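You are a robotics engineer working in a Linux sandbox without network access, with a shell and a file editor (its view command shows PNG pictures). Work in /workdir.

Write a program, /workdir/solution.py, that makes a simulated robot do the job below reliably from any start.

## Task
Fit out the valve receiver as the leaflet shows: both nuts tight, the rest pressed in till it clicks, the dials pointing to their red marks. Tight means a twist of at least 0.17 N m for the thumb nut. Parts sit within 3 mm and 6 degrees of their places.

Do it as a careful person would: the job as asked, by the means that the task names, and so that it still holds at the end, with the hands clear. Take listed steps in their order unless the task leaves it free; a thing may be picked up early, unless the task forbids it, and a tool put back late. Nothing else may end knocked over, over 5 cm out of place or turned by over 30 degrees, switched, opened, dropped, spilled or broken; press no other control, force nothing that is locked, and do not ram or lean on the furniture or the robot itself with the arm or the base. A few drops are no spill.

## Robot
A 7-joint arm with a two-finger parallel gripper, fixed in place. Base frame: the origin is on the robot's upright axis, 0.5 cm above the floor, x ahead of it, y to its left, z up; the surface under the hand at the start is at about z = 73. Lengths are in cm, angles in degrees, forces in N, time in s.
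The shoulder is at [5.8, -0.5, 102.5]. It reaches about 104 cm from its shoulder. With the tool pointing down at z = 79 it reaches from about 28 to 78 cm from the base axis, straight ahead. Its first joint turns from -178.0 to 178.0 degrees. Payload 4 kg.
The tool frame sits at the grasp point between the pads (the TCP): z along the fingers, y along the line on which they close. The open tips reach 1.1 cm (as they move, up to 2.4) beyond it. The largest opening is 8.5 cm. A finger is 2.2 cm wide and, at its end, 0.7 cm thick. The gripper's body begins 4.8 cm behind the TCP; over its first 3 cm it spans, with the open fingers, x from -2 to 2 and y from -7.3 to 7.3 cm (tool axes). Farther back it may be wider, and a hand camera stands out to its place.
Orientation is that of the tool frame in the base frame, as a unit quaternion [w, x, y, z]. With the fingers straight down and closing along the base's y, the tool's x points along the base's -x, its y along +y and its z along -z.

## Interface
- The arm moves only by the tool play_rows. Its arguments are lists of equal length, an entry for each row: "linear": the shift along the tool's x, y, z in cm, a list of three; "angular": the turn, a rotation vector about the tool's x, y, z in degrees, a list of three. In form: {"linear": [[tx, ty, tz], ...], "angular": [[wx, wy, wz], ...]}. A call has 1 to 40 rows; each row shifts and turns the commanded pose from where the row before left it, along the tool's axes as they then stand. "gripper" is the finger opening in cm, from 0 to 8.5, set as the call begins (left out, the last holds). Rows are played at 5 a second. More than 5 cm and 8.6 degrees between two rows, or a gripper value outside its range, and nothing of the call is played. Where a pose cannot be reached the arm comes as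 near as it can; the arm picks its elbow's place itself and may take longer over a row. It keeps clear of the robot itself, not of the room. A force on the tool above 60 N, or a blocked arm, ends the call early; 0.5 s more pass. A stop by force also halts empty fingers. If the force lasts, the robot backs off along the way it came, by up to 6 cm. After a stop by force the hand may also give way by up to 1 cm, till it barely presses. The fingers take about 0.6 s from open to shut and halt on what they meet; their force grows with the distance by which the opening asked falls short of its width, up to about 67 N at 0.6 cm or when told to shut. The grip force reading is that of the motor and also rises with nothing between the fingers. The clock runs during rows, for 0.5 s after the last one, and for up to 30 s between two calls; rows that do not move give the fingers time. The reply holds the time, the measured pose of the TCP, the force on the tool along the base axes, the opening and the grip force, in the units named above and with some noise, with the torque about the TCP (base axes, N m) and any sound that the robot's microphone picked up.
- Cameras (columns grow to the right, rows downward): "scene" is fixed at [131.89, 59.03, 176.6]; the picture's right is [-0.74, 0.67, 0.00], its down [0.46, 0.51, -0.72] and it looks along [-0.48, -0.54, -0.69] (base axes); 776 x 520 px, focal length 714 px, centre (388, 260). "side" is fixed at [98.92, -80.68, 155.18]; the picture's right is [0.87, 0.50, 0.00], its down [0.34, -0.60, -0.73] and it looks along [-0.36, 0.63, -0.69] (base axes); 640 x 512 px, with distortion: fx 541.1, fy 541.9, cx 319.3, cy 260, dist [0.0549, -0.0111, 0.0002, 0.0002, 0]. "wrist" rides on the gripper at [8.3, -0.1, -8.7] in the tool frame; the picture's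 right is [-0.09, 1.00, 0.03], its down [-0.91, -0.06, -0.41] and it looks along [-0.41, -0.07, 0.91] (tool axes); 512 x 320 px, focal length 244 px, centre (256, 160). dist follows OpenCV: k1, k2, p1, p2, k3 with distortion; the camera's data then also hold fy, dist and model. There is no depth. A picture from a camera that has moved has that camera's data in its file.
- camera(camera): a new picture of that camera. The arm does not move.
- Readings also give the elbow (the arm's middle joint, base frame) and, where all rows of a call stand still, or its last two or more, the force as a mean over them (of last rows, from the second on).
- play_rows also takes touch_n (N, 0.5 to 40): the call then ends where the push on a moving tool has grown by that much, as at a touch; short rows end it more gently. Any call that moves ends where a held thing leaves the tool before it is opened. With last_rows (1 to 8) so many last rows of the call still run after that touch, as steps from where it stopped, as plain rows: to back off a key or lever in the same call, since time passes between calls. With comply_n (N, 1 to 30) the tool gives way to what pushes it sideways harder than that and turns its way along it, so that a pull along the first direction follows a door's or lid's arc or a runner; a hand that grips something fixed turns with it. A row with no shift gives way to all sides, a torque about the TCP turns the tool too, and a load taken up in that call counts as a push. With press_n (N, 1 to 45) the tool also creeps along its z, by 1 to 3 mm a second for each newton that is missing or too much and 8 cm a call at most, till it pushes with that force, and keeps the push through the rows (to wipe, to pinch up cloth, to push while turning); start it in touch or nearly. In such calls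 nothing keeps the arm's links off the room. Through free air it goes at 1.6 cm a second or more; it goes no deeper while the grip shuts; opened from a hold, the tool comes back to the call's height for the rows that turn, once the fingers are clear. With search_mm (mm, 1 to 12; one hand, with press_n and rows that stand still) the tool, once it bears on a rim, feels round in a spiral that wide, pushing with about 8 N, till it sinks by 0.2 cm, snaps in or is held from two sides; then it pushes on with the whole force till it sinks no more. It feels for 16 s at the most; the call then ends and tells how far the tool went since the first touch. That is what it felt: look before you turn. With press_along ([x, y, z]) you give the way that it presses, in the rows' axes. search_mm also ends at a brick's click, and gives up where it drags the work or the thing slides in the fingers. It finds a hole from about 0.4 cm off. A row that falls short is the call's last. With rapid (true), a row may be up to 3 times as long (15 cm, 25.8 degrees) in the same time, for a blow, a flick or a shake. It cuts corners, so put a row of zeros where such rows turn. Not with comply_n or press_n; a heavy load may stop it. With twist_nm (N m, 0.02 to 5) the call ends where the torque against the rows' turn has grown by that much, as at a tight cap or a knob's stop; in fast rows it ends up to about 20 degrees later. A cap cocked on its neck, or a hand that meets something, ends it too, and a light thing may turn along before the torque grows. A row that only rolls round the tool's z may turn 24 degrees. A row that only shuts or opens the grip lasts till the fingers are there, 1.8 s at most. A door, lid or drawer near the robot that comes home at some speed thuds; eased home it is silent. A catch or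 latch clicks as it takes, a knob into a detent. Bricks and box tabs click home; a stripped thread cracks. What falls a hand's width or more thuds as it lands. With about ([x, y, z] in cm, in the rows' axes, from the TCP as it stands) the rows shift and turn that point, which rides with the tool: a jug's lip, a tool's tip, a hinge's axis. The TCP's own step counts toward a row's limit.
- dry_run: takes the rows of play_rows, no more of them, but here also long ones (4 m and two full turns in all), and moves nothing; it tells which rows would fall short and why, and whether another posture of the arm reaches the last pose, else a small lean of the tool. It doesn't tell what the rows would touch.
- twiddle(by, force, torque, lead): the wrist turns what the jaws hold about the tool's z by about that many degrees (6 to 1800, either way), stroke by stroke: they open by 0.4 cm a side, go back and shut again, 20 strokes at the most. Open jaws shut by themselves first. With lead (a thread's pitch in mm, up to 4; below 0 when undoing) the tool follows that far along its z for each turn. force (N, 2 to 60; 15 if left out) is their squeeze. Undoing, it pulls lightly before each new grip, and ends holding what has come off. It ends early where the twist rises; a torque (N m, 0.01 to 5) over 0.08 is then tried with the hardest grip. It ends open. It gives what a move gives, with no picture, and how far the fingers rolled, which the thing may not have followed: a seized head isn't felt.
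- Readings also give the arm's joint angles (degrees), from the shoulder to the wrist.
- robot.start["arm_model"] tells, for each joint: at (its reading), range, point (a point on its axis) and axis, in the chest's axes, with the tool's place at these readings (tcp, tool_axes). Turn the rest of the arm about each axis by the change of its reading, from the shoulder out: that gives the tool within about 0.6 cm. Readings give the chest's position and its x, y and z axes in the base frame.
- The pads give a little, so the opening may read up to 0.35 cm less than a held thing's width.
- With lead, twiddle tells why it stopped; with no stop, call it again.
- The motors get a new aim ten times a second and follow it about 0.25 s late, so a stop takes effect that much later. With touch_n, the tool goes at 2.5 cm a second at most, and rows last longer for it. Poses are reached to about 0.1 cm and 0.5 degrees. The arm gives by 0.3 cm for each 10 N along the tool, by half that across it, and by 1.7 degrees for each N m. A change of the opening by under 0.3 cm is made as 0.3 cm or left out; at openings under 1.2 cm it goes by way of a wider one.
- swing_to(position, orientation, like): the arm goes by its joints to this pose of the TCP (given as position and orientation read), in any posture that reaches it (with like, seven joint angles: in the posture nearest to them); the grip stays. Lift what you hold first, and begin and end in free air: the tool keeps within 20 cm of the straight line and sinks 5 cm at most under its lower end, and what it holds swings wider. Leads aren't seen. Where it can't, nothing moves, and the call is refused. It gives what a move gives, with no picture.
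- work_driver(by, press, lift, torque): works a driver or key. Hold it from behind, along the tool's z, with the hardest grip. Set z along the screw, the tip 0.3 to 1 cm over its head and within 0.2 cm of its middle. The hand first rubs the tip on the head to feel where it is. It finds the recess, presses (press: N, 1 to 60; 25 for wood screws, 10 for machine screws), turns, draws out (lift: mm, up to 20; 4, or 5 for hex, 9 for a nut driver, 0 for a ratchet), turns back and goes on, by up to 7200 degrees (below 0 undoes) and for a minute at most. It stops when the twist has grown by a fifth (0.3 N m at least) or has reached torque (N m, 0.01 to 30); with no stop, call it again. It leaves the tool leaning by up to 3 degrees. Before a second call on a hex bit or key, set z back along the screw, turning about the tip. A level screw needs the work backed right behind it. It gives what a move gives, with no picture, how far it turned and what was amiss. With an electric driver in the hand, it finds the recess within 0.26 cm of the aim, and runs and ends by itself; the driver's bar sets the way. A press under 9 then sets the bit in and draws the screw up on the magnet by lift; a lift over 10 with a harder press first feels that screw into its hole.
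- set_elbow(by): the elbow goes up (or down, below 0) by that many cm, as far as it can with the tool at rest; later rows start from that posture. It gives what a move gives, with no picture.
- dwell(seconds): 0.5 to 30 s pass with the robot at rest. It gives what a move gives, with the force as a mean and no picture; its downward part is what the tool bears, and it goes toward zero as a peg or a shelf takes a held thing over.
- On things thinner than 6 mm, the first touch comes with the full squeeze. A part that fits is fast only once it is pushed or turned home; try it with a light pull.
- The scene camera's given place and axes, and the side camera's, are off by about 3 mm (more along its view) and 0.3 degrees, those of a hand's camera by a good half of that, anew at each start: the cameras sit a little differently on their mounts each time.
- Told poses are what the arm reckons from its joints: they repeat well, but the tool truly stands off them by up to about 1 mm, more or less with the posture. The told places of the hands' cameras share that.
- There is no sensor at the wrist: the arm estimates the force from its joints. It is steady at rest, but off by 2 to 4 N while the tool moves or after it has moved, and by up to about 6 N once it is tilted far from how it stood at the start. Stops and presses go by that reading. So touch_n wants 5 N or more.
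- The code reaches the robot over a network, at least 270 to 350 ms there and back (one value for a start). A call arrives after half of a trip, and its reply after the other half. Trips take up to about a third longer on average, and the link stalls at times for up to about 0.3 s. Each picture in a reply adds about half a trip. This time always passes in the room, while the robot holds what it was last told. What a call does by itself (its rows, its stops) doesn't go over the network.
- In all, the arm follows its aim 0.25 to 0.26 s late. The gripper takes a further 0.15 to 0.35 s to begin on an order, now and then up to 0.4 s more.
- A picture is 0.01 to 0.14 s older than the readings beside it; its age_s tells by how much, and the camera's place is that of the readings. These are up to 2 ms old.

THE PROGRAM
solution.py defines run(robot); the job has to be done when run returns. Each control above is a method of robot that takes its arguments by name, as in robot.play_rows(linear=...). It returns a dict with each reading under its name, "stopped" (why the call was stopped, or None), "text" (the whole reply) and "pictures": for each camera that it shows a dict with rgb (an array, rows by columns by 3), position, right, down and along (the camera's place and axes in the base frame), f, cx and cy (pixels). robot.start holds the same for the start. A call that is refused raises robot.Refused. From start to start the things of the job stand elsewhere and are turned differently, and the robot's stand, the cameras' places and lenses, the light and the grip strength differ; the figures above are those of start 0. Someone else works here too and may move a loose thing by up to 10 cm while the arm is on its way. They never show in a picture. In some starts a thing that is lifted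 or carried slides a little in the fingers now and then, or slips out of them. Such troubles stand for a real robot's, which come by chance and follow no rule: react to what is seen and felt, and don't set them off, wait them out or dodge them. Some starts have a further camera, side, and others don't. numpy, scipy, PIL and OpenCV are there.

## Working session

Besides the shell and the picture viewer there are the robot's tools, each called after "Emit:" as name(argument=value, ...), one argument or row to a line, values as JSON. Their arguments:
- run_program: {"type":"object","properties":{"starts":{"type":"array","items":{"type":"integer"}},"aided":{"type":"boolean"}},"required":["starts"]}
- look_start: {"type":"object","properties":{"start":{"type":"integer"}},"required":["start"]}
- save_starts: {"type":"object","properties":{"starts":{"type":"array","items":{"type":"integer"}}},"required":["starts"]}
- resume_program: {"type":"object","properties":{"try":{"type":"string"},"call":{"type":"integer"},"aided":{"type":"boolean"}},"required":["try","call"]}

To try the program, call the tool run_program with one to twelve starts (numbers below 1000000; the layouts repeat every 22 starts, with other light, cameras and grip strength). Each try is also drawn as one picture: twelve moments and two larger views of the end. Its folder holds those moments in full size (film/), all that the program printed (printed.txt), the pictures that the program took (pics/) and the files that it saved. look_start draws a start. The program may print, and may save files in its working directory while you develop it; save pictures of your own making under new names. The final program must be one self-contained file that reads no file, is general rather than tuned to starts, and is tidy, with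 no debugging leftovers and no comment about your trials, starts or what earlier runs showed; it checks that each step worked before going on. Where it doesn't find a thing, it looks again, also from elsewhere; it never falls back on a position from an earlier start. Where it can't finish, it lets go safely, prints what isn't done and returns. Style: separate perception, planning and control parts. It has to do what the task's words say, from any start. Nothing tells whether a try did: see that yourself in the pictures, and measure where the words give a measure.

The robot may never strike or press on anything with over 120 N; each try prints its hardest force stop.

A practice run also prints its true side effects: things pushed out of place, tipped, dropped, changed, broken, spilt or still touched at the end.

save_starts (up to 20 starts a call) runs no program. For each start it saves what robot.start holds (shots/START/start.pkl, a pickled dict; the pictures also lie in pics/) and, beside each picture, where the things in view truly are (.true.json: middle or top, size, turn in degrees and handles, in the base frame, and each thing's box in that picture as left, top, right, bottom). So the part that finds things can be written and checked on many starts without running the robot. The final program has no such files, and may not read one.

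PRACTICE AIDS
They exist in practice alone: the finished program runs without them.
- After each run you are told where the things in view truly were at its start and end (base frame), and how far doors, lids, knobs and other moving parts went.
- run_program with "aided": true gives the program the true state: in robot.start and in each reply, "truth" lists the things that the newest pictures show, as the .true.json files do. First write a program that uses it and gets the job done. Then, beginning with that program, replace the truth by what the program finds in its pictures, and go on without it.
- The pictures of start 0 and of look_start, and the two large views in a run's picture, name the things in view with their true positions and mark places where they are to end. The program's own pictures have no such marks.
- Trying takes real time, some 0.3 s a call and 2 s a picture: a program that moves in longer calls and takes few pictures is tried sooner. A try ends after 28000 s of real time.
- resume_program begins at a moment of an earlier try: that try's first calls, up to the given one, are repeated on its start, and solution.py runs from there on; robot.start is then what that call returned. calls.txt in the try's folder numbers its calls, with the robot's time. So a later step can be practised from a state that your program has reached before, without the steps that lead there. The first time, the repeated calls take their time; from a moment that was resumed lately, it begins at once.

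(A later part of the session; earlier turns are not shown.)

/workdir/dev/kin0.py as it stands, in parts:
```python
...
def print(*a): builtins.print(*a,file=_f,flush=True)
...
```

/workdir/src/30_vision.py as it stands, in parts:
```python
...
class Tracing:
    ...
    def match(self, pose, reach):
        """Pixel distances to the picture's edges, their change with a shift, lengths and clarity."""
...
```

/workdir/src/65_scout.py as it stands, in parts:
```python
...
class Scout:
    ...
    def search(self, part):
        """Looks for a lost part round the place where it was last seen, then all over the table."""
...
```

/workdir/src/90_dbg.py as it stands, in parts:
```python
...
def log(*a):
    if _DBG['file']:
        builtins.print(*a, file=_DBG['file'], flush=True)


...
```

```bash
cd /workdir && for s in 0 1 2 4 6 13 14 15 16 29; do echo "--- $s"; python dev/brief.py 10_$s 'nut|transformer' | grep -v 'P1; no\[.*d[0-9]*$' | cut -c1-230 | head -14; done
```

```text
--- 0
transformer#1 c46 t63: CAB(-0.1 0.5 -0.1 -0.3 s0.31); d002 q1.00; direct 1.4/24; S1.1/22; REFUSED; P4(h0.11 [-0.2 0. 0.]); no[0.29 -0.06 0.05]; d009
transformer#2 c93 t172: d010 q0.87; !in seat [-0.04 0.09 0.1];
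thumb nut#1 c99 t183: d011 q0.91; direct 1.4/19; S2.2/25; SLID; S1.3/22; P25(h0.64 [-0.15 0. 0.]); se[0.53 -0.49 0.55]; CAB(0.7 -0.5 0.1 -2.0 s0.47); no[-1.41 0.45 0.49]; L0.1;
thumb nut#3 c216 t456: d026 q0.72; !in seat [0.02 0.01 0.63]; stroke 4.9 75/22; NUT 11x sum 585 last [(51, 0.02), (43, 0.06), (75, 0.28)]; d027
thumb nut#1 c307 t647: d028 q0.87; direct 2.1/19; S2.4/26; P25(h0.09 [-0.1 -0.2 0.]); se[0.11 -0.25 0.62]; no[-0.16 -0.14 0.55]; d035
thumb nut#2 c387 t837: d036 q0.71; !in seat [0.11 -0.06 0.5]; stroke 5.6 60/21; NUT 46x sum 2371 last [(60, 0.08), (36, 0.02), (60, 0.22)]; TROUBLE it is not between the fingers;
thumb nut#3 c697 t1458: d037 q0.79; !in seat [-0.07 -0.14 0.09]; stroke 5.7 60/21; NUT 7x sum 145 last [(6, -0.27), (5, 0.13), (5, 0.33)]; d038
--- 1
transformer#2 c72 t120: d009 q1.34; !in seat [-0.05 0.08 0.06];
thumb nut#2 c105 t189: d017 q0.89; !in seat [0.05 -0.06 0.53]; stroke 1.8 165/0; NUT 17x sum 2156 last [(8, 0.02), (5, -0.0), (4, 0.28)]; d018
thumb nut#2 c267 t593: d026 q0.88; !in seat [-0.11 0.04 0.51]; stroke 1.8 165/0; NUT 17x sum 2162 last [(6, -0.18), (9, 0.06), (5, 0.34)]; d027
--- 2
transformer#1 c46 t57: CAB(-0.2 0.3 -0.1 -0.1 s0.35); d002 q0.89; direct 0.6/24; S0.5/23; REFUSED; P14(h0.21 [-0.12 0.08 0.]); no[0.21 -0.05 0.1]; d009
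transformer#2 c110 t216: d010 q0.96; !in seat [0.03 0.13 0.18];
thumb nut#2 c143 t280: d018 q0.75; !in seat [0.03 0. 0.47]; stroke 4.1 105/23; NUT 28x sum 2097 last [(7, 0.08), (7, 0.16), (5, 0.31)]; d019
thumb nut#2 c374 t789: d027 q0.87; !in seat [0.02 0.01 0.61]; stroke 4.1 105/22; NUT 32x sum 2188 last [(5, -0.14), (15, -0.07), (5, 0.1)]; CAB(-0.3 -0.2 0.0 -3.2 s0.46); d028
thumb nut#3 c596 t1255: d029 q0.82; !in seat [0.01 0.05 0.12]; stroke 4.1 105/23; NUT 7x sum 77 last [(5, -0.04), (12, 0.17), (19, 0.31)]; CAB(-0.2 -0.2 0.1 -1.7 s0.48); d030
--- 4
transformer#2 c74 t134: d009 q1.10; !in seat [-0.08 -0.05 0.03];
thumb nut#1 c80 t145: CAB(-0.2 -0.1 -0.2 -0.1 s0.17); !cabinet lost; d011 q0.98; direct 0.6/0; S0.6/3; P2(h-0.17 [0.12 0. 0.]); no[-0.05 -0.14 0.72]; d018
thumb nut#2 c115 t229: d019 q0.79; !in seat [-0.13 -0.05 0.46]; stroke 2.0 150/14; NUT 24x sum 2321 last [(20, 0.08), (22, 0.13), (21, 0.07)]; d020
thumb nut#3 c287 t652: d021 q0.75; !in seat [-0.1 0.02 0.11]; stroke 2.1 165/2; NUT 22x sum 459 last [(21, 0.16), (16, 0.11), (144, 0.11)]; d022
thumb nut#2 c485 t961: d030 q0.80; !in seat [-0. 0.02 0.66]; stroke 2.1 165/3; NUT 22x sum 2295 last [(9, 0.2), (8, 0.18), (8, 0.19)]; d031
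thumb nut#3 c658 t1355: d032 q0.79; !in seat [-0.04 0.01 0.04]; stroke 2.3 150/2; NUT 24x sum 221 last [(5, 0.18), (5, 0.17), (8, 0.15)]; d033
thumb nut#4 c841 t1615: d034 q0.78; !in seat [-0.09 -0.03 0.05]; stroke 2.4 135/3; NUT 7x sum 200 last [(25, 0.1), (23, 0.15), (24, 0.3)]; d035
thumb nut#4 c910 t1730: d036 q0.76; !in seat [-0.02 0. 0.03]; stroke 2.2 165/2; NUT 22x sum 407 last [(5, 0.19), (5, 0.11), (5, 0.08)]; d037
thumb nut#5 c1080 t1981: d038 q0.79; !in seat [-0.03 -0. 0.04]; stroke 2.6 135/2; NUT 26x sum 244 last [(8, 0.21), (14, 0.23), (10, 0.22)]; d039
thumb nut#6 c1276 t2248: d040 q0.74; !in seat [-0.03 0.05 -0.]; stroke 2.6 150/2; NUT 24x sum 239 last [(6, 0.16), (4, 0.19), (5, 0.14)]; d041
thumb nut#7 c1457 t2508: d042 q0.92; !in seat [0.08 0.01 0.08]; stroke 2.5 120/2; NUT 18x sum 150 last [(5, 0.21), (6, 0.11), (7, 0.29)]; d043
--- 6
transformer#2 c73 t127: d009 q1.18; !in seat [0.05 0.1 0.16];
thumb nut#1 c78 t134: d010 q0.72; direct 0.6/8; S0.7/13; P2(h0.24 [-0.12 0. 0.]); no[-0.01 -0.06 0.58]; d017
thumb nut#2 c109 t206: d018 q0.80; !in seat [-0.16 -0.05 0.61]; stroke 2.1 165/0; NUT 22x sum 2424 last [(6, 0.16), (5, 0.25), (6, 0.12)]; d019
thumb nut#3 c278 t606: d020 q0.75; !in seat [-0.01 -0.01 0.12]; stroke 2.1 165/0; NUT 19x sum 146 last [(10, 0.11), (8, 0.2), (13, 0.28)]; d021
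thumb nut#2 c452 t878: d029 q0.56; !in seat [-0.12 -0.02 0.5]; stroke 1.9 150/0; NUT 24x sum 2470 last [(17, 0.11), (20, 0.12), (20, 0.15)]; d030
thumb nut#3 c619 t1308: d031 q0.72; !in seat [-0.05 -0.05 0.12]; stroke 2.1 165/0; NUT 3x sum 19 last [(7, 0.07), (5, 0.2), (7, 0.28)]; d032
--- 13
transformer#2 c75 t134: d009 q0.86; !in seat [0.08 -0.03 0.13];
thumb nut#2 c113 t212: d017 q0.79; !in seat [-0.08 0.05 0.48]; stroke 3.9 120/25; NUT 29x sum 1962 last [(8, -0.11), (5, 0.17), (33, 0.11)]; d018
thumb nut#3 c325 t654: d019 q0.82; !in seat [-0.03 -0. 0.11]; stroke 3.7 120/24; NUT 7x sum 83 last [(4, 0.1), (4, 0.2), (4, 0.49)]; d020
thumb nut#2 c421 t806: d028 q0.84; !in seat [-0.01 -0.05 0.55]; stroke 3.2 105/12; NUT 29x sum 1938 last [(25, 0.05), (4, -0.0), (5, 0.27)]; d029
--- 14
transformer#2 c75 t123: d009 q1.30; !in seat [0.07 -0.03 0.17];
thumb nut#2 c110 t194: d017 q0.90; !in seat [-0.06 0. 0.39]; stroke 2.1 165/0; NUT 13x sum 1830 last [(168, -0.13), (5, -0.02), (7, 0.38)]; d018
thumb nut#1 c220 t472: d019 q0.70; direct 4.5/57; S3.7/35; REFUSED; P2(h0.21 [-0.15 0. 0.]); no[-0.03 -0.01 0.4]; d026
thumb nut#2 c255 t556: d027 q0.65; !in seat [-0.04 -0.02 0.46]; stroke 2.1 165/1; NUT 12x sum 1826 last [(165, 0.0), (165, 0.04), (11, 0.3)]; d028
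--- 15
transformer#2 c76 t136: d009 q1.22; !in seat [-0.01 -0.06 0.27]; no[0.12 0. 0.3]; d012
transformer#3 c93 t162: d013 q1.20; !in seat [0.05 -0.02 0.28]; no[0.13 0.01 0.34]; d016
transformer#4 c110 t187: d017 q1.19; !in seat [0.08 0.02 0.27]; no[0.08 0.11 0.26]; d020
transformer#5 c127 t212: d021 q1.22; !in seat [0.07 0.06 0.26]; no[0.11 0.09 0.26]; d024
transformer#6 c144 t238: d025 q1.22; !in seat [0.05 0.05 0.28]; no[0.02 0.11 0.28]; d028
transformer#7 c161 t263: d029 q0.89; !in seat [0.02 0.06 0.08];
thumb nut#2 c194 t332: d037 q0.68; !in seat [0.03 0.09 0.4]; stroke 2.8 120/12; NUT 24x sum 2296 last [(9, 0.17), (6, 0.08), (7, 0.33)]; CAB(0.1 -0.2 -0.0 -2.2 s0.44); d038
thumb nut#2 c392 t794: d046 q0.73; !in seat [0.02 -0.05 0.62]; stroke 2.5 150/12; NUT 19x sum 2306 last [(5, -0.07), (4, 0.1), (4, 0.46)]; CAB(0.1 -0.1 -0.0 -4.3 s0.44); d047
--- 16
transformer#2 c74 t134: d009 q0.96; !in seat [-0.04 -0.08 0.06];
thumb nut#1 c79 t142: d010 q0.86; direct 0.1/0; S0.1/2; P2(h0.13 [-0.12 0. 0.]); no[0.07 -0.12 0.59]; d017
thumb nut#2 c110 t212: d018 q0.78; !in seat [-0.02 0.03 0.53]; stroke 1.9 150/2; NUT 24x sum 2052 last [(12, 0.21), (5, 0.03), (12, 0.12)]; d019
thumb nut#3 c282 t613: d020 q0.89; !in seat [-0.02 0. 0.1]; stroke 2.1 165/2; NUT 1x sum 4 last [(4, 0.27)]; d021
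thumb nut#2 c336 t717: d029 q0.63; !in seat [0.08 -0.02 0.47]; stroke 2.1 165/2; NUT 22x sum 1995 last [(6, 0.03), (10, 0.16), (10, 0.13)]; d030
thumb nut#3 c509 t1095: d031 q0.74; !in seat [0.01 0.03 0.03]; stroke 2.3 165/10; NUT 3x sum 14 last [(4, -0.08), (5, 0.13), (5, 0.47)]; d032
--- 29
transformer#2 c76 t132: d009 q1.02; !in seat [-0.08 -0.03 0.31]; no[0. 0. 0.]; d012
transformer#3 c93 t166: d013 q1.05; !in seat [-0.09 0.09 0.05];
thumb nut#1 c99 t175: d014 q0.83; direct 0.6/0; S0.6/2; P5(h-0.04 [-0.2 0. 0.]); no[-0.01 -0.07 0.49]; d021
thumb nut#2 c136 t260: d022 q0.75; !in seat [-0.04 0.05 0.56]; stroke 1.8 165/2; NUT 17x sum 2260 last [(14, 0.12), (29, 0.02), (32, 0.28)]; d023
thumb nut#1 c270 t606: d024 q0.84; direct 0.1/0; S0.1/3; P4(h-0.24 [-0.1 0. 0.]); no[-0.01 0.05 0.5]; d031
thumb nut#2 c305 t682: d032 q0.66; !in seat [-0.17 -0.09 0.62]; stroke 1.8 165/2; NUT 15x sum 2221 last [(165, -0.03), (165, -0.15), (25, 0.29)]; d033
```

```bash
cd /workdir && cat > dev/nutlog.py <<'E'
import sys,re
run,s=sys.argv[1].split('_');a,b=map(int,sys.argv[2].split('-'));row=''
for l in open(f'/workdir/runs/{int(run):03d}_start{s}/log.txt'):
    m=re.match(r'\s+\. (\d+) ([\d.]+) \w+ (\{.*?\}) p .* F (\[.*?\]) T (\[.*?\]) g (\S+) (\S+) q (\[.*?\])(.*)',l)
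    if m:
        n=int(m[1])
        if a<=n<=b:
            o=eval(m[3]);T=eval(m[5]);F=eval(m[4])
            tag='shut' if o.get('gripper')==0 else 'open' if 'gripper' in o else 'tw' if 'twist_nm' in o else 'back' if 'rapid' in o else ''
            if tag=='shut':row+=f'\n{n} g{m[6]}/{m[7]}'
            row+=f' {tag}{T[2]:+.2f}'
    elif l.startswith('NUT') and a<=n<=b: row+=f' [{l.split()[2]}]'
print(row)
E
python dev/nutlog.py 10_4 115-330; python dev/nutlog.py 10_3 240-345; grep -m1 -h "twist" runs/010_start4/log.txt | cut -c1-400;  grep -h "twist_nm.*stopped" runs/010_start4/log.txt | head -2 | cut -c1-500
```

```text
 -0.06 -0.14 -0.17 -0.13 open-0.16 -0.16 -0.14 -0.11 -0.07
128 g2.31/32.2 shut-0.08 tw+0.03 +0.05 open+0.02 [150] back-0.20 -0.21
134 g2.31/32.6 shut-0.18 tw-0.04 -0.06 open-0.01 [150] back-0.16 -0.08
140 g2.31/32.6 shut-0.11 tw-0.09 -0.11 open-0.08 [150] back-0.14 -0.08
146 g2.31/33.0 shut-0.07 tw-0.11 -0.09 open-0.05 [150] back-0.24 -0.25
152 g2.28/33.2 shut-0.24 tw-0.05 +0.04 +0.06 open+0.04 [37] back-0.14 -0.12
159 g2.24/32.5 shut-0.12 tw+0.05 +0.04 open-0.11 [150] back-0.04 +0.01
165 g2.24/32.9 shut+0.02 tw+0.01 +0.00 open-0.01 [150] back-0.13 -0.17
171 g2.24/32.6 shut-0.12 tw+0.04 -0.02 -0.04 open-0.02 [115] back-0.09 -0.09
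178 g2.28/32.9 shut-0.11 tw+0.05 +0.04 open+0.01 [150] back-0.02
183 g2.28/32.6 shut-0.02 tw-0.01 -0.02 open+0.02 [150] back-0.24 -0.13
189 g2.24/33.5 shut-0.11 tw+0.08 +0.08 open-0.01 [150] back-0.05 -0.13
195 g2.24/32.8 shut-0.12 tw-0.06 -0.03 open-0.03 [150] back-0.23 -0.24
201 g2.24/33.5 shut-0.22 tw+0.03 -0.07 -0.06 open-0.05 [53] back-0.18 -0.16
208 g2.31/33.3 shut-0.10 tw-0.02 +0.00 open-0.03 [150] back-0.11 -0.15
214 g2.28/33.4 shut-0.14 tw-0.09 -0.07 open-0.12 [150] back-0.08 -0.06
220 g2.24/32.6 shut-0.06 tw-0.05 -0.06 open-0.02 [150] back-0.13 -0.10
226 g2.24/33.1 shut-0.10 tw-0.16 +0.18 +0.02 open-0.13 [38] back-0.22 -0.04
233 g2.28/32.8 shut-0.13 tw-0.16 +0.11 -0.02 open-0.14 [15] back-0.18 -0.13
240 g2.31/32.8 shut-0.23 tw-0.35 +0.27 +0.16 open+0.08 [13] back-0.07 -0.13
247 g2.31/32.6 shut-0.08 tw-0.18 +0.08 -0.04 open-0.16 [16] back-0.04
253 g2.31/32.5 shut-0.03 tw-0.26 +0.20 +0.03 open-0.15 [21] back-0.09 -0.12
260 g2.31/32.6 shut-0.14 tw-0.29 +0.13 -0.07 open-0.15 [20] back-0.12 -0.10
267 g2.31/32.3 shut-0.13 tw-0.33 +0.17 -0.01 open-0.14 [22] back-0.09 -0.10
274 g2.31/33.2 shut-0.06 tw-0.25 +0.10 +0.00 open-0.06 [21] back-0.06 -0.19 open-0.19 -0.02 -0.07 +0.08 +0.02 -0.06 -0.10 -0.02 +0.13 open+0.12 -0.19 -0.03 -0.12
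299 g2.28/32.6 shut-0.24 tw-0.27 +0.23 +0.00 open-0.06 [7] back+0.03 -0.04
306 g2.28/33.0 shut-0.04 tw-0.09 +0.35 +0.08 open+0.01 [10] back-0.02 -0.06
313 g2.28/32.7 shut-0.08 tw-0.25 +0.24 +0.03 open-0.08 [10] back-0.03
319 g2.28/33.2 shut-0.01 tw-0.05 +0.28 +0.14 open-0.03 [11] back-0.07
325 g2.28/32.9 shut-0.13 tw-0.23 +0.13 -0.10 open-0.20 [10] back-0.06
 back-0.24 -0.27
242 g2.34/31.1 shut-0.26 tw+0.05 -0.14 -0.13 open-0.06 [18] back-0.13
248 g2.34/31.4 shut-0.12 tw-0.10 -0.08 open-0.04 [150] back-0.12 -0.12
254 g2.34/30.6 shut-0.06 tw-0.15 -0.15 open-0.20 [150] back-0.07 -0.04
260 g2.31/30.5 shut-0.06 tw-0.36 +0.01 -0.21 open-0.25 [118] back-0.11 -0.15
267 g2.34/30.9 shut-0.08 tw-0.18 +0.29 +0.05 open-0.03 [9] back-0.08 +0.00
274 g2.34/30.4 shut-0.07 tw-0.10 +0.33 +0.21 open-0.01 [10] back-0.05 +0.04
281 g2.34/31.2 shut+0.10 tw-0.34 +0.24 -0.09 open-0.16 [13] back-0.02 -0.11
288 g2.34/30.4 shut-0.08 tw-0.31 +0.11 -0.16 open-0.19 [13] back-0.11 +0.08
295 g2.42/31.2 shut-0.08 tw-0.26 +0.05 -0.14 open-0.32 [6] back-0.16 -0.19
302 g2.34/31.0 shut-0.06 tw-0.31 +0.06 -0.21 open-0.25 [10] back-0.09 -0.04
309 g2.34/31.2 shut-0.02 tw-0.28 +0.29 +0.08 open-0.03 [12] back-0.25 -0.22
316 g2.42/30.5 shut-0.20 tw-0.34 +0.13 +0.04 open-0.14 [7] back-0.24 -0.23
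323 g2.34/30.9 shut-0.46 tw-0.46 +0.15 +0.05 open-0.14 [8] back+0.05 -0.06
330 g2.34/30.6 shut+0.06 tw-0.38 +0.40 +0.29 open+0.03 [10] back-0.12 -0.15 open-0.16 -0.05 -0.17 -0.24 -0.19 -0.18
   . 129 271.3 play_ {'n': 38, 'd': [0.0, 0.0, 0.0], 'twist_nm': 0.25} p [51.71, 35.71, 84.49] F [-0.5, 0.0, 1.1] T [-0.12, 0.09, 0.03] g 2.31 33.2 q [62, 46, 40, 86, -32, 50, 4] 
   . 153 342.6 play_ {'n': 38, 'd': [0.0, 0.0, 0.0], 'twist_nm': 0.25} p [52.41, 35.6, 84.47] F [1.4, -0.3, 0.3] T [0.04, 0.05, -0.05] g 2.28 32.4 q [8, 68, -68, 62, 48, 82, 75] {'stopped': 'stopped in row 9: the torque grew by the amount asked'}
   . 172 399.6 play_ {'n': 38, 'd': [0.0, 0.0, 0.0], 'twist_nm': 0.25} p [51.99, 35.54, 84.5] F [-0.2, 0.4, 0.4] T [-0.11, -0.3, 0.04] g 2.24 32.5 q [8, 55, -55, 83, 49, 58, -12] {'stopped': 'stopped in row 29: the torque grew by the amount asked'}
```

```bash
cd /workdir && cat > dev/pokes.py <<'E'
import sys,re,glob,numpy as np
run=int(sys.argv[1]);flt=sys.argv[2] if len(sys.argv)>2 else ''
rows=[]
num=lambda s:[float(x) for x in re.findall(r'-?\d+\.?\d*',s)]
for f in sorted(glob.glob(f'/workdir/runs/{run:03d}_*/log.txt')):
    s=f.split('start')[1].split('/')[0];cur=None
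    for l in open(f):
        if l.startswith('== '):k=l[3:].split(' attempt')[0].split()[-1]
        elif l.startswith('seating'):cur=dict(s=s,k=k,lean=num(l)[1],p=[],se=None,click='',d='');rows.append(cur)
        elif re.match(r'd\d+_seat',l):cur['d']=l[1:4]
        elif l.startswith('poke'):cur['p'].append(num(l))
        elif l.startswith('searched'):cur['se']=num(l)
        elif l.startswith(('CLICK','NO CLICK')) and cur:cur['click']=cur['click'] or l[:2]
for r in sorted(rows,key=lambda r:(r['k'],r['lean'])):
    if r['p'] and re.search(flt,r['k']):
        p=r['p'];print(f"{r['k'][:5]} {r['s']}:{int(r['d'])} L{r['lean']:.0f} e{p[0][7]:.0f} n{len(p)} h{p[0][3]}",p[-1][:3] if not r['se'] and len(p)>1 else '',r['se'] or '',r['click'])
E
python dev/pokes.py 10 'cond|coil|light|dial|horn|trans' | grep -v ' n1 .*CL$' | head -120; python dev/pokes.py 10 | grep ' n1 ' | awk '{print $1,$3}' | tr '\n' ' '
```

```text
coil 13:91 L0 e60 n6 h0.15 [-0.05, 0.08, 0.0]  CL
coil 4:103 L21 e80 n2 h0.06 [-0.1, 0.0, 0.0]  CL
coil 16:86 L23 e81 n2 h-0.09 [0.1, 0.0, 0.0]  CL
coil 2:153 L35 e30 n6 h0.17 [-0.35, 0.0, 0.0]  CL
coil 1:286 L36 e28 n6 h0.14 [-0.35, 0.0, 0.0]  CL
coil 0:143 L37 e29 n2 h0.2 [-0.15, 0.0, 0.0]  CL
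coil 31:81 L37 e26 n3 h0.15 [-0.25, 0.0, 0.0]  CL
coil 13:84 L38 e28 n23 h0.16 [-0.33, 0.1, 0.0]  CL
coil 29:83 L45 e15 n22 h0.05 [0.33, 0.0, 0.0]  NO
coil 6:82 L45 e82 n24 h0.15 [-0.03, -0.18, 0.0]  CL
coil 15:108 L47 e19 n12 h0.11 [-0.48, 0.0, 0.0]  CL
coil 4:96 L53 e78 n2 h0.25 [-0.1, 0.0, 0.0]  CL
coil 3:87 L66 e5 n25 h-0.06  [-0.02, 0.1, 0.03] CL
coil 0:127 L79 e59 n2 h-0.24 [0.12, 0.0, 0.0]  CL
conde 1:40 L33 e87 n25 h-0.02  [0.01, -0.67, 0.07] NO
conde 1:48 L33 e88 n25 h-0.16  [-0.14, -0.59, -0.05] NO
conde 29:42 L33 e21 n4 h0.02 [-0.2, 0.0, 0.0]  CL
conde 1:44 L34 e87 n25 h-0.11  [0.38, -0.62, 0.01] NO
conde 14:46 L35 e25 n2 h0.09 [-0.12, 0.0, 0.0]  CL
conde 14:36 L36 e26 n2 h0.13 [-0.15, 0.0, 0.0]  CL
conde 31:39 L36 e24 n3 h0.12 [-0.25, 0.0, 0.0]  CL
conde 31:49 L37 e23 n3 h0.06 [-0.23, 0.0, 0.0]  CL
conde 0:71 L38 e22 n2 h0.07 [-0.12, 0.0, 0.0]  CL
conde 2:70 L40 e23 n1 h-0.5   NO
conde 1:58 L44 e18 n12 h-0.06 [-0.2, 0.0, 0.0]  CL
conde 1:68 L46 e16 n2 h0.06 [-0.12, 0.0, 0.0]  CL
conde 13:34 L46 e13 n3 h0.06 [-0.25, 0.0, 0.0]  CL
conde 13:47 L46 e17 n2 h0.09 [-0.15, 0.0, 0.0]  CL
conde 15:55 L46 e17 n2 h0.06 [-0.12, 0.0, 0.0]  CL
conde 2:42 L48 e17 n4 h0.01 [-0.2, 0.0, 0.0]  CL
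conde 3:43 L48 e16 n2 h0.09 [-0.15, 0.0, 0.0]  CL
conde 3:53 L48 e17 n3 h0.05 [-0.23, 0.0, 0.0]  CL
dial 13:54 L1 e57 n2 h0.1 [-0.12, 0.0, 0.0]  CL
dial 15:68 L1 e59 n2 h0.06 [-0.12, 0.0, 0.0]  CL
dial 15:79 L1 e58 n4 h0.01 [-0.23, 0.0, 0.0]  CL
dial 2:86 L1 e65 n9 h0.12 [0.05, 0.1, 0.0]  NO
dial 2:99 L1 e63 n25 h0.29  [-0.15, 0.07, 1.47] 
dial 2:102 L2 e64 n25 h0.32  [-0.08, -0.01, 1.43] 
dial 29:53 L2 e60 n2 h0.23 [-0.12, 0.0, 0.0]  CL
dial 2:105 L3 e57 n25 h0.28  [0.45, -0.57, 1.36] 
dial 2:114 L3 e63 n25 h0.1  [-0.14, -0.03, 1.28] 
dial 2:120 L4 e62 n5 h0.16 [-0.05, -0.08, 0.0]  CL
dial 2:117 L6 e62 n25 h0.15  [-0.08, -0.01, 1.34] 
dial 2:108 L7 e56 n25 h0.33  [0.45, -0.06, 1.45] 
dial 6:64 L10 e47 n3 h-0.09 [-0.1, 0.0, 0.0]  CL
dial 4:69 L24 e40 n3 h-0.04 [-0.1, 0.0, 0.0]  CL
horn 14:122 L12 e74 n4 h0.21 [-0.23, 0.0, 0.0]  CL
horn 29:130 L15 e47 n25 h0.35  [0.02, -0.42, 0.92] 
horn 29:133 L15 e49 n7 h-0.2 [0.33, 0.0, 0.0]  NO
horn 6:182 L27 e42 n2 h0.6 [-0.15, 0.0, 0.0]  CL
light 6:72 L3 e58 n2 h-0.3 [0.12, 0.0, 0.0]  CL
light 1:261 L12 e76 n1 h-1.23   NO
light 1:257 L25 e82 n1 h-1.14   NO
light 1:97 L32 e25 n25 h0.01  [0.38, -0.16, 0.7] 
light 1:94 L34 e29 n25 h-0.09  [0.05, -0.18, 0.69] 
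light 1:129 L34 e26 n25 h-0.05  [0.23, 0.16, 0.71] 
light 1:174 L34 e25 n25 h-0.01  [0.58, 0.04, 0.69] 
light 1:183 L34 e27 n25 h-0.05  [0.19, 0.07, 0.71] 
light 1:219 L34 e26 n25 h-0.05  [0.08, -0.06, 0.7] 
light 1:225 L34 e24 n25 h0.07  [0.41, -0.3, 0.23] NO
light 15:91 L34 e26 n2 h0.18 [-0.15, 0.0, 0.0]  CL
light 1:122 L35 e27 n25 h-0.07  [0.65, -0.1, 0.7] 
light 1:125 L35 e28 n7 h0.08 [-0.35, 0.0, 0.0]  NO
light 1:132 L35 e28 n25 h0.08  [-0.72, 0.28, 0.76] 
light 1:180 L35 e27 n25 h0.04  [-1.0, -0.08, 0.69] 
light 1:207 L35 e25 n25 h0.06  [0.04, -0.18, 0.73] 
light 1:213 L35 e26 n25 h-0.04  [-0.45, -0.09, 0.71] 
light 1:222 L35 e26 n25 h0.0  [-0.26, 0.58, 0.78] 
light 1:100 L36 e23 n25 h-0.01  [-0.19, 0.03, 0.73] 
light 13:74 L36 e26 n25 h0.09  [0.01, -0.1, 0.29] CL
light 1:103 L37 e22 n25 h-0.11  [-0.29, 0.58, 0.67] 
light 1:177 L37 e27 n25 h-0.1  [-0.23, 0.16, 0.67] 
light 1:204 L37 e27 n25 h-0.0  [0.33, 0.06, 0.76] 
light 1:210 L37 e26 n25 h-0.07  [0.04, -0.1, 0.68] 
light 1:229 L38 e23 n22 h0.07 [0.48, 0.0, 0.0]  NO
light 1:277 L38 e86 n1 h-1.3   NO
light 1:139 L39 e85 n1 h-1.15   NO
light 1:142 L39 e85 n1 h-1.23   NO
light 1:145 L39 e85 n1 h-1.24   NO
light 1:274 L39 e85 n1 h-1.17   NO
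light 1:192 L43 e79 n25 h0.08  [0.34, 0.01, 0.72] 
light 1:270 L43 e81 n25 h0.07  [-0.2, -0.08, 0.83] 
light 29:76 L43 e14 n4 h-0.04 [-0.1, 0.0, 0.0]  CL
light 1:109 L44 e83 n25 h-0.01  [0.05, 0.23, 0.74] 
light 1:189 L44 e82 n25 h-0.07  [-0.19, -0.3, 0.73] 
light 1:198 L44 e80 n25 h-0.1  [-0.02, -0.04, 0.66] 
light 1:195 L46 e81 n25 h-0.1  [0.02, 0.16, 0.65] 
light 1:113 L47 e78 n25 h-0.11  [-0.07, 0.11, 0.64] 
light 1:116 L47 e77 n25 h-0.1  [-0.15, 0.04, 0.65] 
light 2:143 L50 e72 n2 h0.23 [-0.12, 0.0, 0.0]  CL
light 1:152 L55 e8 n25 h0.2  [-0.44, 0.36, 0.84] 
light 1:158 L55 e9 n25 h0.23  [1.09, 0.12, 0.87] 
light 1:161 L55 e11 n1 h-0.72   NO
light 16:73 L55 e6 n4 h0.07 [-0.1, -0.08, 0.0]  CL
light 1:155 L56 e9 n25 h0.21  [0.51, 0.29, 0.86] 
light 1:236 L63 e4 n13 h0.07 [0.25, 0.0, 0.0]  NO
light 1:240 L63 e4 n13 h0.15 [0.25, 0.0, 0.0]  NO
light 1:244 L64 e3 n19 h0.12 [0.38, 0.0, 0.0]  NO
light 1:248 L65 e1 n13 h0.09 [0.25, 0.0, 0.0]  NO
trans 4:6 L2 e62 n1 h-1.65   NO
trans 3:7 L3 e62 n1 h-1.32   NO
trans 14:6 L10 e71 n1 h-1.38   NO
trans 16:6 L11 e69 n1 h-1.48   NO
trans 29:6 L11 e50 n1 h-1.51   NO
trans 6:6 L11 e53 n1 h-1.3   NO
trans 1:6 L12 e52 n1 h-1.47   NO
trans 13:6 L12 e70 n1 h-1.34   NO
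trans 15:6 L12 e70 n1 h-1.16   NO
trans 0:6 L22 e80 n4 h0.11 [-0.2, 0.0, 0.0]  NO
trans 2:6 L23 e80 n14 h0.21 [-0.12, 0.08, 0.0]  NO
trans 31:9 L23 e78 n1 h-1.44   NO
coil L0 coil L1 coil L1 coil L1 coil L2 coil L3 coil L10 coil L12 coil L23 coil L38 coil L77 conde L33 conde L34 conde L36 conde L40 conde L43 conde L44 conde L56 conde L56 dial L1 dial L1 dial L1 dial L2 dial L2 dial L3 dial L3 dial L10 dial L10 dial L10 dial L11 dial L11 dial L24 dial L25 dial L25 horn L1 horn L1 horn L12 horn L12 horn L15 horn L25 horn L33 light L12 light L23 light L25 light L31 light L34 light L38 light L39 light L39 light L39 light L39 light L44 light L46 light L55 nut L1 nut L1 nut L1 nut L3 nut L6 nut L11 nut L11 nut L12 nut L13 nut L13 nut L14 nut L15 nut L21 nut L23 nut L23 nut L24 trans L2 trans L3 trans L10 trans L11 trans L11 trans L11 trans L12 trans L12 trans L12 trans L23 valve L9 valve L10 valve L10 valve L24 
```

```bash
cd /workdir && python dev/pokes.py 10 'valve' | sed 's/valve //' | sort -t: -k1,1n -k2,2n | paste - - | cut -c1-200
```

```text
0:153 L34 e40 n25 h-0.09  [-0.43, 0.69, 0.54] CL	0:163 L33 e39 n4 h-0.3 [0.08, -0.05, 0.0]  CL
1:299 L33 e40 n25 h-0.1  [0.12, 0.05, 0.58] CL	1:309 L35 e40 n25 h0.08  [-0.39, 0.21, 0.56] CL
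1:316 L45 e29 n25 h0.11  [-0.54, -0.79, 0.64] CL	2:166 L32 e44 n2 h0.24 [-0.15, 0.0, 0.0]  CL
2:173 L24 e48 n1 h-0.53   CL	2:179 L10 e57 n25 h0.18  [-0.15, -0.15, 0.2] CL
3:100 L57 e18 n25 h0.08  [-0.18, -0.08, 0.52] CL	3:110 L34 e40 n25 h0.04  [0.08, 0.03, 0.21] CL
3:117 L1 e64 n25 h-0.26  [-0.02, -0.04, 0.21] CL	4:110 L32 e40 n25 h0.02  [0.38, 0.08, 0.38] CL
4:117 L32 e42 n25 h0.11  [0.16, -0.01, 0.51] CL	4:124 L2 e65 n25 h0.02  [-0.01, 0.03, 0.69] 
4:127 L2 e64 n25 h0.11  [-0.3, 0.03, 0.51] CL	6:95 L56 e21 n25 h0.05  [0.0, 0.14, 0.38] CL
6:104 L9 e56 n1 h-0.31   NO	6:107 L10 e58 n1 h-1.33   NO
6:110 L10 e58 n1 h-1.25   NO	6:120 L34 e37 n25 h0.04  [-0.02, 0.03, 0.04] CL
6:127 L11 e54 n25 h0.07  [0.06, 0.14, 0.91] 	6:130 L12 e55 n25 h0.1  [-0.08, -0.03, 0.97] 
6:133 L9 e55 n25 h0.03  [-0.07, -0.12, 0.83] 	6:136 L10 e55 n25 h-0.03  [-0.16, -0.07, 0.81] 
6:142 L1 e63 n25 h0.09  [0.01, -0.08, 1.0] 	6:145 L1 e63 n25 h0.1  [0.02, -0.01, 1.0] 
6:148 L1 e63 n25 h0.09  [0.06, 0.04, 0.97] 	6:151 L1 e62 n25 h0.04  [0.11, -0.0, 1.18] 
6:157 L35 e37 n25 h0.19  [0.07, 0.05, 1.07] 	6:160 L36 e36 n25 h0.21  [-0.11, -0.04, 1.12] 
6:163 L36 e36 n25 h0.18  [0.11, -0.06, 1.04] 	6:166 L36 e36 n25 h0.14  [-0.14, 0.03, 1.05] 
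6:172 L55 e80 n25 h0.25  [0.37, -0.16, 0.63] 	6:175 L52 e77 n25 h0.14  [0.27, -0.34, 0.49] CL
13:98 L42 e32 n25 h0.06  [0.19, 0.39, 0.55] CL	13:105 L1 e64 n25 h-0.09  [-0.04, 0.06, 0.45] CL
13:112 L34 e41 n25 h-0.07  [0.18, 0.08, 1.03] 	13:115 L34 e40 n25 h0.11  [-0.11, 0.28, 0.56] CL
14:101 L35 e42 n25 h-0.03  [0.27, -0.03, 0.4] CL	14:108 L23 e52 n25 h-0.16  [0.09, 0.34, 0.52] CL
14:115 L33 e42 n25 h0.04  [-0.11, 0.22, 0.54] CL	15:115 L0 e64 n25 h0.01  [-0.01, 0.42, 0.6] CL
15:122 L56 e26 n25 h0.11  [0.37, -0.16, 0.73] 	15:125 L54 e25 n25 h0.1  [0.31, -0.68, 0.59] CL
15:132 L1 e64 n25 h0.15  [-0.26, 0.11, 1.06] 	15:135 L1 e65 n25 h0.1  [-0.07, -0.03, 1.01] 
15:138 L2 e65 n25 h0.16  [0.06, 0.09, 1.09] 	15:141 L1 e65 n25 h0.12  [0.2, 0.0, 1.04] 
15:147 L1 e64 n25 h0.09  [0.34, -1.08, 0.99] 	15:150 L1 e63 n25 h0.05  [0.17, -0.84, 0.98] 
15:153 L1 e64 n25 h0.04  [0.93, -0.05, 0.99] 	15:156 L0 e63 n25 h0.07  [0.1, -0.09, 0.99] 
15:162 L23 e48 n25 h0.26  [0.1, 0.27, 1.18] 	15:165 L24 e48 n25 h0.28  [-0.05, -0.1, 1.2] 
15:168 L23 e48 n25 h0.32  [0.08, -0.04, 1.22] 	15:171 L23 e48 n25 h0.26  [-0.13, -0.09, 1.18] 
15:177 L22 e47 n25 h-0.08  [-0.02, -0.05, 0.57] CL	16:93 L10 e55 n25 h-0.04  [0.02, -0.02, 0.88] 
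16:96 L11 e55 n25 h0.05  [0.22, 0.01, 0.94] 	16:99 L10 e60 n25 h-0.04  [0.01, -0.15, 0.81] 
16:102 L4 e58 n25 h-0.01  [-0.08, -0.92, 0.91] 	16:108 L10 e71 n25 h0.09  [-0.06, 0.03, 0.99] 
16:111 L11 e71 n25 h0.08  [-0.07, -0.18, 1.01] 	16:114 L10 e71 n25 h0.09  [0.05, 0.09, 1.01] 
16:117 L12 e71 n25 h0.09  [0.05, 0.03, 0.98] 	16:123 L11 e71 n25 h0.03  [-0.06, 0.06, 0.93] 
16:126 L10 e71 n25 h0.0  [0.92, 0.14, 0.92] 	16:129 L12 e72 n25 h-0.04  [-0.1, -0.11, 0.89] 
16:132 L11 e72 n25 h-0.01  [0.89, 0.02, 0.92] 	16:138 L33 e36 n25 h0.09  [0.04, 0.57, 0.54] CL
16:148 L45 e30 n25 h0.16  [-0.37, -0.81, 0.63] 	16:151 L44 e29 n25 h-0.08  [-0.34, -0.05, 0.56] CL
16:158 L10 e55 n25 h-0.03  [0.75, 0.79, 0.9] 	16:161 L10 e53 n25 h0.0  [0.16, -0.01, 0.87] 
16:164 L12 e53 n25 h-0.07  [0.21, -0.04, 0.84] 	16:167 L13 e52 n25 h-0.1  [0.17, 0.1, 0.81] 
16:173 L10 e54 n25 h0.09  [0.05, -0.03, 0.99] 	16:176 L9 e55 n25 h0.07  [0.04, -0.16, 0.99] 
16:179 L8 e55 n25 h0.04  [0.05, -0.08, 0.97] 	16:182 L9 e55 n25 h0.06  [0.07, -0.09, 0.95] 
16:188 L11 e70 n25 h0.06  [-0.47, -0.77, 1.0] 	16:191 L11 e71 n25 h0.04  [-0.13, -0.03, 0.94] 
16:194 L12 e72 n25 h-0.02  [-0.03, 0.11, 0.91] 	16:197 L13 e72 n25 h-0.01  [-0.12, -0.02, 0.92] 
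16:203 L11 e71 n25 h0.04  [1.16, -0.14, 0.89] 	16:206 L10 e71 n25 h-0.02  [1.0, -0.25, 0.89] 
16:209 L10 e71 n25 h-0.03  [-0.87, 0.32, 0.83] 	16:212 L11 e73 n25 h-0.05  [0.8, -0.25, 0.87] 
16:218 L10 e54 n25 h0.12  [-0.16, -1.01, 1.05] 	16:221 L10 e54 n25 h0.13  [-0.08, -1.02, 1.04] 
16:224 L10 e54 n25 h0.1  [-0.15, -0.97, 1.0] 	16:227 L11 e54 n25 h0.09  [-0.04, -1.08, 1.03] 
16:233 L10 e55 n25 h0.03  [0.03, -0.07, 0.94] 	16:236 L10 e55 n25 h-0.0  [0.06, -0.09, 0.9] 
16:239 L9 e55 n25 h-0.03  [-0.04, 0.0, 0.9] 	16:242 L10 e56 n25 h0.02  [0.09, -0.08, 0.88] 
16:248 L10 e71 n25 h-0.01  [-0.02, 0.05, 0.91] 	16:251 L11 e71 n25 h-0.02  [-0.04, -0.06, 0.89] 
16:254 L12 e72 n25 h-0.02  [-0.19, -0.16, 0.89] 	16:257 L13 e73 n25 h-0.01  [-0.06, 0.07, 0.91] 
16:263 L33 e43 n25 h0.05  [0.68, 0.91, 0.98] 	16:266 L33 e43 n25 h0.08  [-0.23, 1.13, 1.0] 
16:269 L33 e43 n25 h0.05  [0.2, 0.09, 0.94] 	16:272 L32 e44 n25 h0.11  [0.16, 0.0, 0.97] 
16:278 L46 e32 n25 h0.09  [0.1, 0.04, 1.04] 	16:281 L46 e31 n25 h0.09  [-0.04, 0.94, 1.0] 
16:284 L46 e32 n25 h0.1  [0.15, 0.89, 1.0] 	16:287 L46 e31 n25 h0.07  [-0.01, 0.05, 0.98] 
16:293 L33 e40 n25 h-0.05  [-0.28, 0.37, 0.57] CL	29:103 L68 e12 n25 h-0.03  [-0.19, -0.06, 0.46] CL
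29:113 L32 e39 n25 h0.1  [0.11, -0.31, 0.53] CL	29:123 L32 e38 n25 h0.18  [0.03, -0.12, 0.17] CL
31:94 L0 e64 n3 h-0.09 [-0.1, 0.0, 0.0]  CL	31:104 L34 e41 n25 h0.07  [0.01, -0.05, 0.17] CL
31:114 L24 e48 n25 h0.06  [-0.07, -0.18, 0.16] CL	
```

```bash
cd /workdir && cat dev/show.py; python dev/show.py 10_3:109-111,116-118 10_31:103-105,113-115
```

```text
"""python dev/show.py RUN_START:n,n-m [more] -> tmp/a.png ; env W=tile size, C=columns"""
import sys,glob,cv2,os,numpy as np
W=int(os.environ.get('W',300));C=int(os.environ.get('C',4));ims=[]
for a in sys.argv[1:]:
    r,ns=a.split(':');run,st=r.split('_')
    for n in ns.split(','):
        lo,hi=(n.split('-')*2)[:2] if '-' in n else (n,n)
        for k in range(int(lo),int(hi)+1):
            for f in glob.glob(f'/workdir/runs/{int(run):03d}_start{st}/d{k:03d}_*.jpg'):
                im=cv2.imread(f)
                tiles=[im[:,j:j+400] for j in range(0,im.shape[1],400)] if im.shape[0]==400 else [np.pad(im[:,j:j+512],((96,96),(0,0),(0,0))) for j in range(0,im.shape[1],512)] if im.shape[0]==320 else [im]
                for t in tiles:
                    t=cv2.resize(t,(W,W),interpolation=cv2.INTER_AREA);cv2.putText(t,st+':'+os.path.basename(f)[1:-4],(3,14),0,.45,(0,255,255),1,cv2.LINE_AA);ims.append(t)
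C=min(C,len(ims));ims+=[ims[0]*0]*(-len(ims)%C)
cv2.imwrite('/workdir/tmp/a.png',np.vstack([np.hstack(ims[k:k+C]) for k in range(0,len(ims),C)]))
```

View /workdir/tmp/a.png

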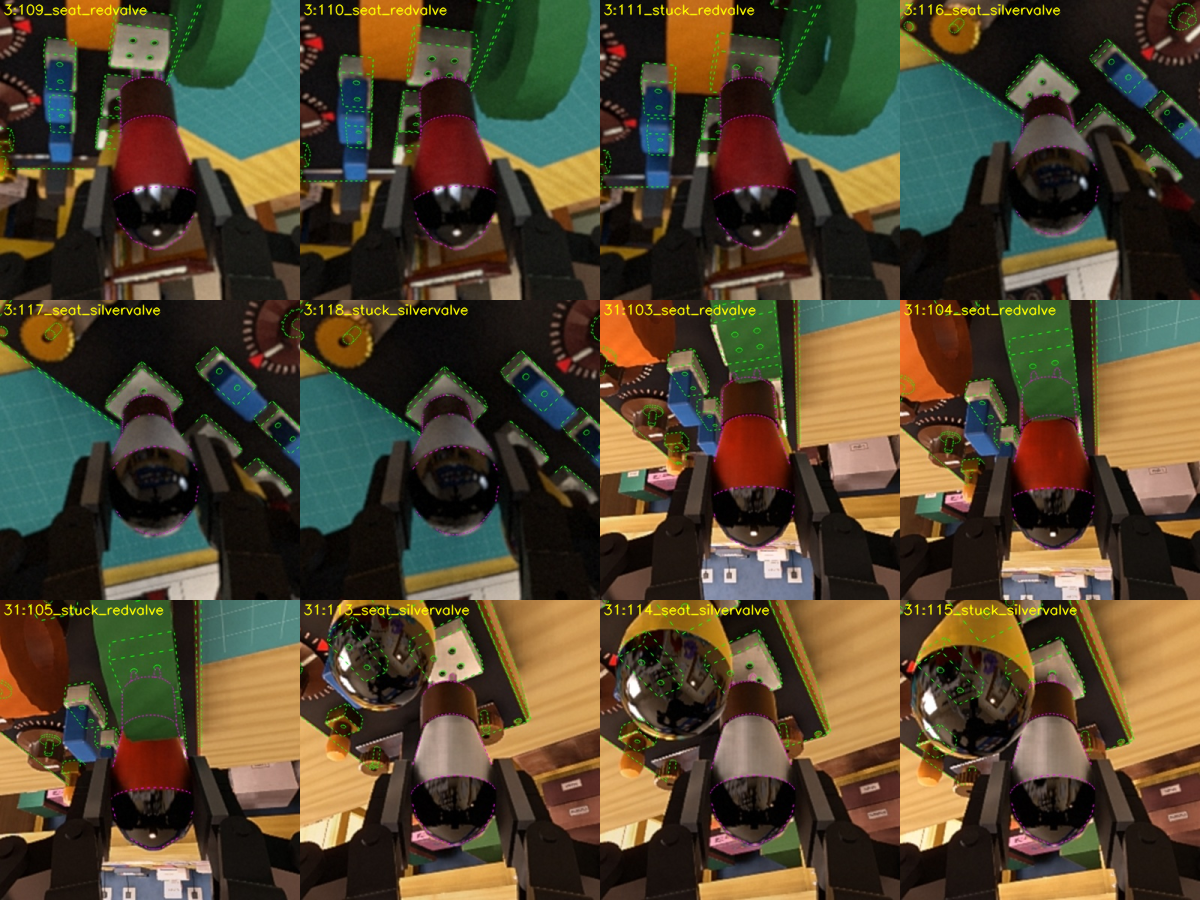

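```bash
cd /workdir && cat > dev/pk.py <<'E'
import sys,re
num=lambda s:[float(x) for x in re.findall(r'-?\d+\.?\d*',s)]
for a in sys.argv[1:]:
    r,d=a.split(':');run,s=r.split('_');on=False;o=a+' '
    for l in open(f'/workdir/runs/{int(run):03d}_start{s}/log.txt'):
        if l.startswith(f'd{int(d):03d}_'):on=True
        if on and l.startswith('poke'):v=num(l);o+='(%d,%d,%d)%d '%tuple(round(x*100) for x in v[:4])
        if on and l.startswith(('searched','pressed','CLICK','NO CL')):break
    print(o)
E
python dev/pk.py 10_3:117 10_3:110 10_31:104 10_13:105 10_4:124 10_15:115 10_15:132 10_6:142 10_16:93; awk '/^d117_/{f=1} f{print; if(++n>14)exit}' runs/010_start3/log.txt | sed -E 's/ q \[.*\] / /' | cut -c1-250
```

```text
10_3:117 (0,0,0)-26 (12,0,0)3 (23,0,0)25 (-10,0,0)26 (8,-8,0)-2 (8,8,0)24 (5,0,-10)23 (5,0,10)26 (33,0,0)26 (-20,0,0)26 (-5,-8,0)-5 (-5,8,0)-5 (18,-8,0)23 (18,8,0)24 (18,0,-10)21 (18,0,10)22 (-5,0,-10)19 (-5,0,10)21 (45,0,0)22 (-33,0,0)23 (3,-15,0)19 (3,15,0)22 (28,-8,0)20 (28,8,0)21 (-15,-8,0)20 
10_3:110 (0,0,0)4 (-10,0,0)12 (10,0,0)6 (-20,0,0)15 (-3,-8,0)13 (-3,8,0)14 (20,0,0)10 (-3,0,-10)16 (-3,0,10)16 (-30,0,0)14 (-12,-8,0)15 (-12,8,0)14 (8,-8,0)13 (8,8,0)14 (30,0,0)4 (-15,0,-10)12 (-15,0,10)13 (8,0,-10)14 (8,0,10)14 (-43,0,0)15 (-3,-18,0)14 (-3,18,0)13 (43,0,0)4 (18,-8,0)12 (18,10,0)13 
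10_31:104 (0,0,0)7 (-12,0,0)12 (10,0,0)10 (-23,0,0)12 (-5,-8,0)5 (-5,8,0)8 (20,0,0)10 (-5,0,-10)11 (-5,0,10)9 (-33,0,0)12 (5,-8,0)10 (5,8,0)9 (-15,-8,0)13 (-15,8,0)12 (5,0,-10)11 (5,0,10)13 (30,0,0)13 (-18,0,-10)9 (-18,0,10)12 (-45,0,0)13 (15,-8,0)9 (15,8,0)9 (-5,-18,0)12 (-5,18,0)14 (43,0,0)11 
10_13:105 (0,0,0)-9 (10,0,0)3 (-10,0,0)7 (20,0,0)-13 (-20,0,0)5 (3,-8,0)-6 (3,8,0)-1 (3,0,-10)7 (3,0,10)3 (30,0,0)4 (-8,-8,0)4 (-8,8,0)1 (12,-8,0)4 (12,8,0)0 (-30,0,0)6 (-8,0,-10)5 (-8,0,10)4 (15,0,-10)6 (15,0,10)2 (43,0,0)4 (3,-18,0)5 (3,18,0)5 (-43,0,0)5 (-18,-8,0)4 (-18,10,0)4 
10_4:124 (0,0,0)2 (-10,0,0)17 (10,0,0)2 (-20,0,0)21 (20,0,0)1 (0,-8,0)21 (0,8,0)21 (-3,0,-10)21 (-3,0,10)20 (-30,0,0)20 (-10,-10,0)19 (-10,10,0)20 (30,0,0)21 (10,8,0)20 (10,-10,0)20 (8,0,-10)19 (8,0,10)16 (-12,0,-8)18 (-12,0,8)18 (-43,0,0)21 (43,0,0)19 (3,18,0)21 (0,-18,0)18 (18,0,-8)18 (18,0,8)17 
10_15:115 (0,0,0)1 (-10,0,0)-1 (10,0,0)-7 (-20,0,0)0 (20,0,0)19 (0,-8,0)18 (0,8,0)-1 (0,0,-10)16 (0,0,10)16 (-30,0,0)19 (30,0,0)-6 (-10,-10,0)15 (-10,10,0)19 (10,-10,0)-3 (10,10,0)17 (-12,0,-10)18 (-12,0,10)18 (10,0,-10)17 (10,0,10)15 (-43,0,0)17 (43,0,0)19 (0,-18,0)17 (0,18,0)20 (-20,-8,0)18 (-20,8,0)17 
10_15:132 (0,0,0)15 (-12,0,0)15 (10,0,0)15 (-23,0,0)17 (-5,-8,0)15 (-5,8,0)14 (20,0,0)17 (-5,0,-10)15 (-5,0,10)15 (5,-8,0)15 (5,8,0)15 (-33,0,0)15 (-15,-8,0)17 (-15,8,0)16 (5,0,-10)16 (5,0,10)15 (30,0,0)17 (-18,0,-10)16 (-18,0,10)16 (-45,0,0)16 (15,-8,0)17 (15,8,0)15 (-3,-18,0)17 (-3,18,0)16 (43,0,0)17 
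10_6:142 (0,0,0)9 (-10,0,0)11 (10,0,0)9 (-20,0,0)8 (20,0,0)10 (-3,-8,0)9 (-3,8,0)10 (-3,0,-10)8 (-3,0,10)10 (-30,0,0)9 (8,-8,0)9 (8,8,0)6 (-12,-8,0)8 (-12,8,0)10 (30,0,0)8 (8,0,-10)6 (8,0,10)7 (-15,0,-10)10 (-15,0,10)9 (-43,0,0)9 (-3,-18,0)7 (-3,18,0)9 (43,0,0)8 (18,-8,0)8 (18,10,0)8 
10_16:93 (0,0,0)-4 (10,0,0)0 (-10,0,0)-2 (20,0,0)1 (-20,0,0)-1 (3,-8,0)-2 (3,8,0)-3 (3,0,-10)-1 (3,0,10)1 (30,0,0)-3 (-8,-8,0)-2 (-8,8,0)-1 (12,-8,0)-2 (12,8,0)-1 (-30,0,0)0 (-8,0,-10)-1 (-8,0,10)0 (15,0,-10)1 (15,0,10)-2 (43,0,0)-2 (-18,-8,0)1 (0,18,0)-3 (0,-18,0)-3 (-18,8,0)-2 (-43,0,0)-3 
d117_seat_silvervalve q 0.54 true-est [-0.01  0.    0.07] tilt 1/1 yaw 42.0/-138
cabinet [-0.01 -0.01 -0.03] [-0.06  0.1  -0.  ] support 0.41
   . 1157 2635.2 play_ {'n': 2, 'd': [-0.04, -0.05, 0.5]} p [67.91, -2.35, 87.53] F [1.4, 0.2, 0.3] T [-0.11, 0.44, -0.18] g 3.43 31.0 
   . 1158 2638.7 play_ {'n': 17, 'd': [-0.02, 0.08, 1.51], 'touch_n': 6} p [67.94, -2.39, 87.02] F [2.1, 1.7, 0.3] T [0.05, 0.43, -0.05] g 3.43 30.8 {'stopped': 'stopped in row 13: the force on the tool changed by as much as was asked'}
poke [0. 0. 0.] h -0.26 [-0.07 -0.04  0.7 ] elev 64
d118_stuck_silvervalve q 0.45 true-est [-0.01 -0.02 -0.  ] tilt 0/1 yaw 43.0/-138
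   . 1160 2640.8 play_ {'n': 4, 'd': [-0.14, 0.05, -0.3]} p [67.88, -2.37, 87.47] F [1.9, 3.0, -0.8] T [0.23, 0.11, -0.21] g 3.43 30.8 
   . 1161 2644.0 play_ {'n': 17, 'd': [-0.11, 0.06, 1.45], 'touch_n': 6} p [67.87, -2.37, 87.31] F [1.5, 3.4, -0.3] T [0.28, -0.04, -0.16] g 3.43 31.0 {'stopped': 'stopped in row 12: the force on the tool changed by as much as was asked'}
poke [0.12 0.   0.  ] h 0.03 [-0.05 -0.06  0.99] elev 64
   . 1162 2645.7 play_ {'n': 4, 'd': [-0.17, 0.08, -0.3]} p [67.5, -2.71, 87.54] F [-0.1, 1.0, 0.4] T [-0.06, 0.22, -0.18] g 3.43 31.0 
   . 1163 2648.1 play_ {'n': 19, 'd': [0.15, -0.29, 1.52], 'touch_n': 6} p [67.64, -2.57, 87.53] F [0.6, 1.0, 2.2] T [0.02, 0.22, -0.33] g 3.43 31.1 {'stopped': 'stopped in row 8: the force on the tool changed by as much as was asked'}
poke [0.23 0.   0.  ] h 0.25 [ 0.31 -0.12  1.21] elev 64
   . 1164 2649.9 play_ {'n': 5, 'd': [0.38, -0.15, -0.29]} p [67.88, -2.49, 87.7] F [0.1, 0.3, -1.0] T [0.02, 0.01, -0.16] g 3.43 30.8 
   . 1165 2652.8 play_ {'n': 20, 'd': [0.11, -0.07, 1.68], 'touch_n': 6} p [68.09, -2.44, 87.54] F [-1.0, 1.9, -0.5] T [-0.35, -0.08, -0.12] g 3.43 31.2 {'stopped': 'stopped in row 10: the force on the tool changed by as much as was asked'}
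poke [-0.1  0.   0. ] h 0.26 [-0.11  0.1   1.22] elev 64
```

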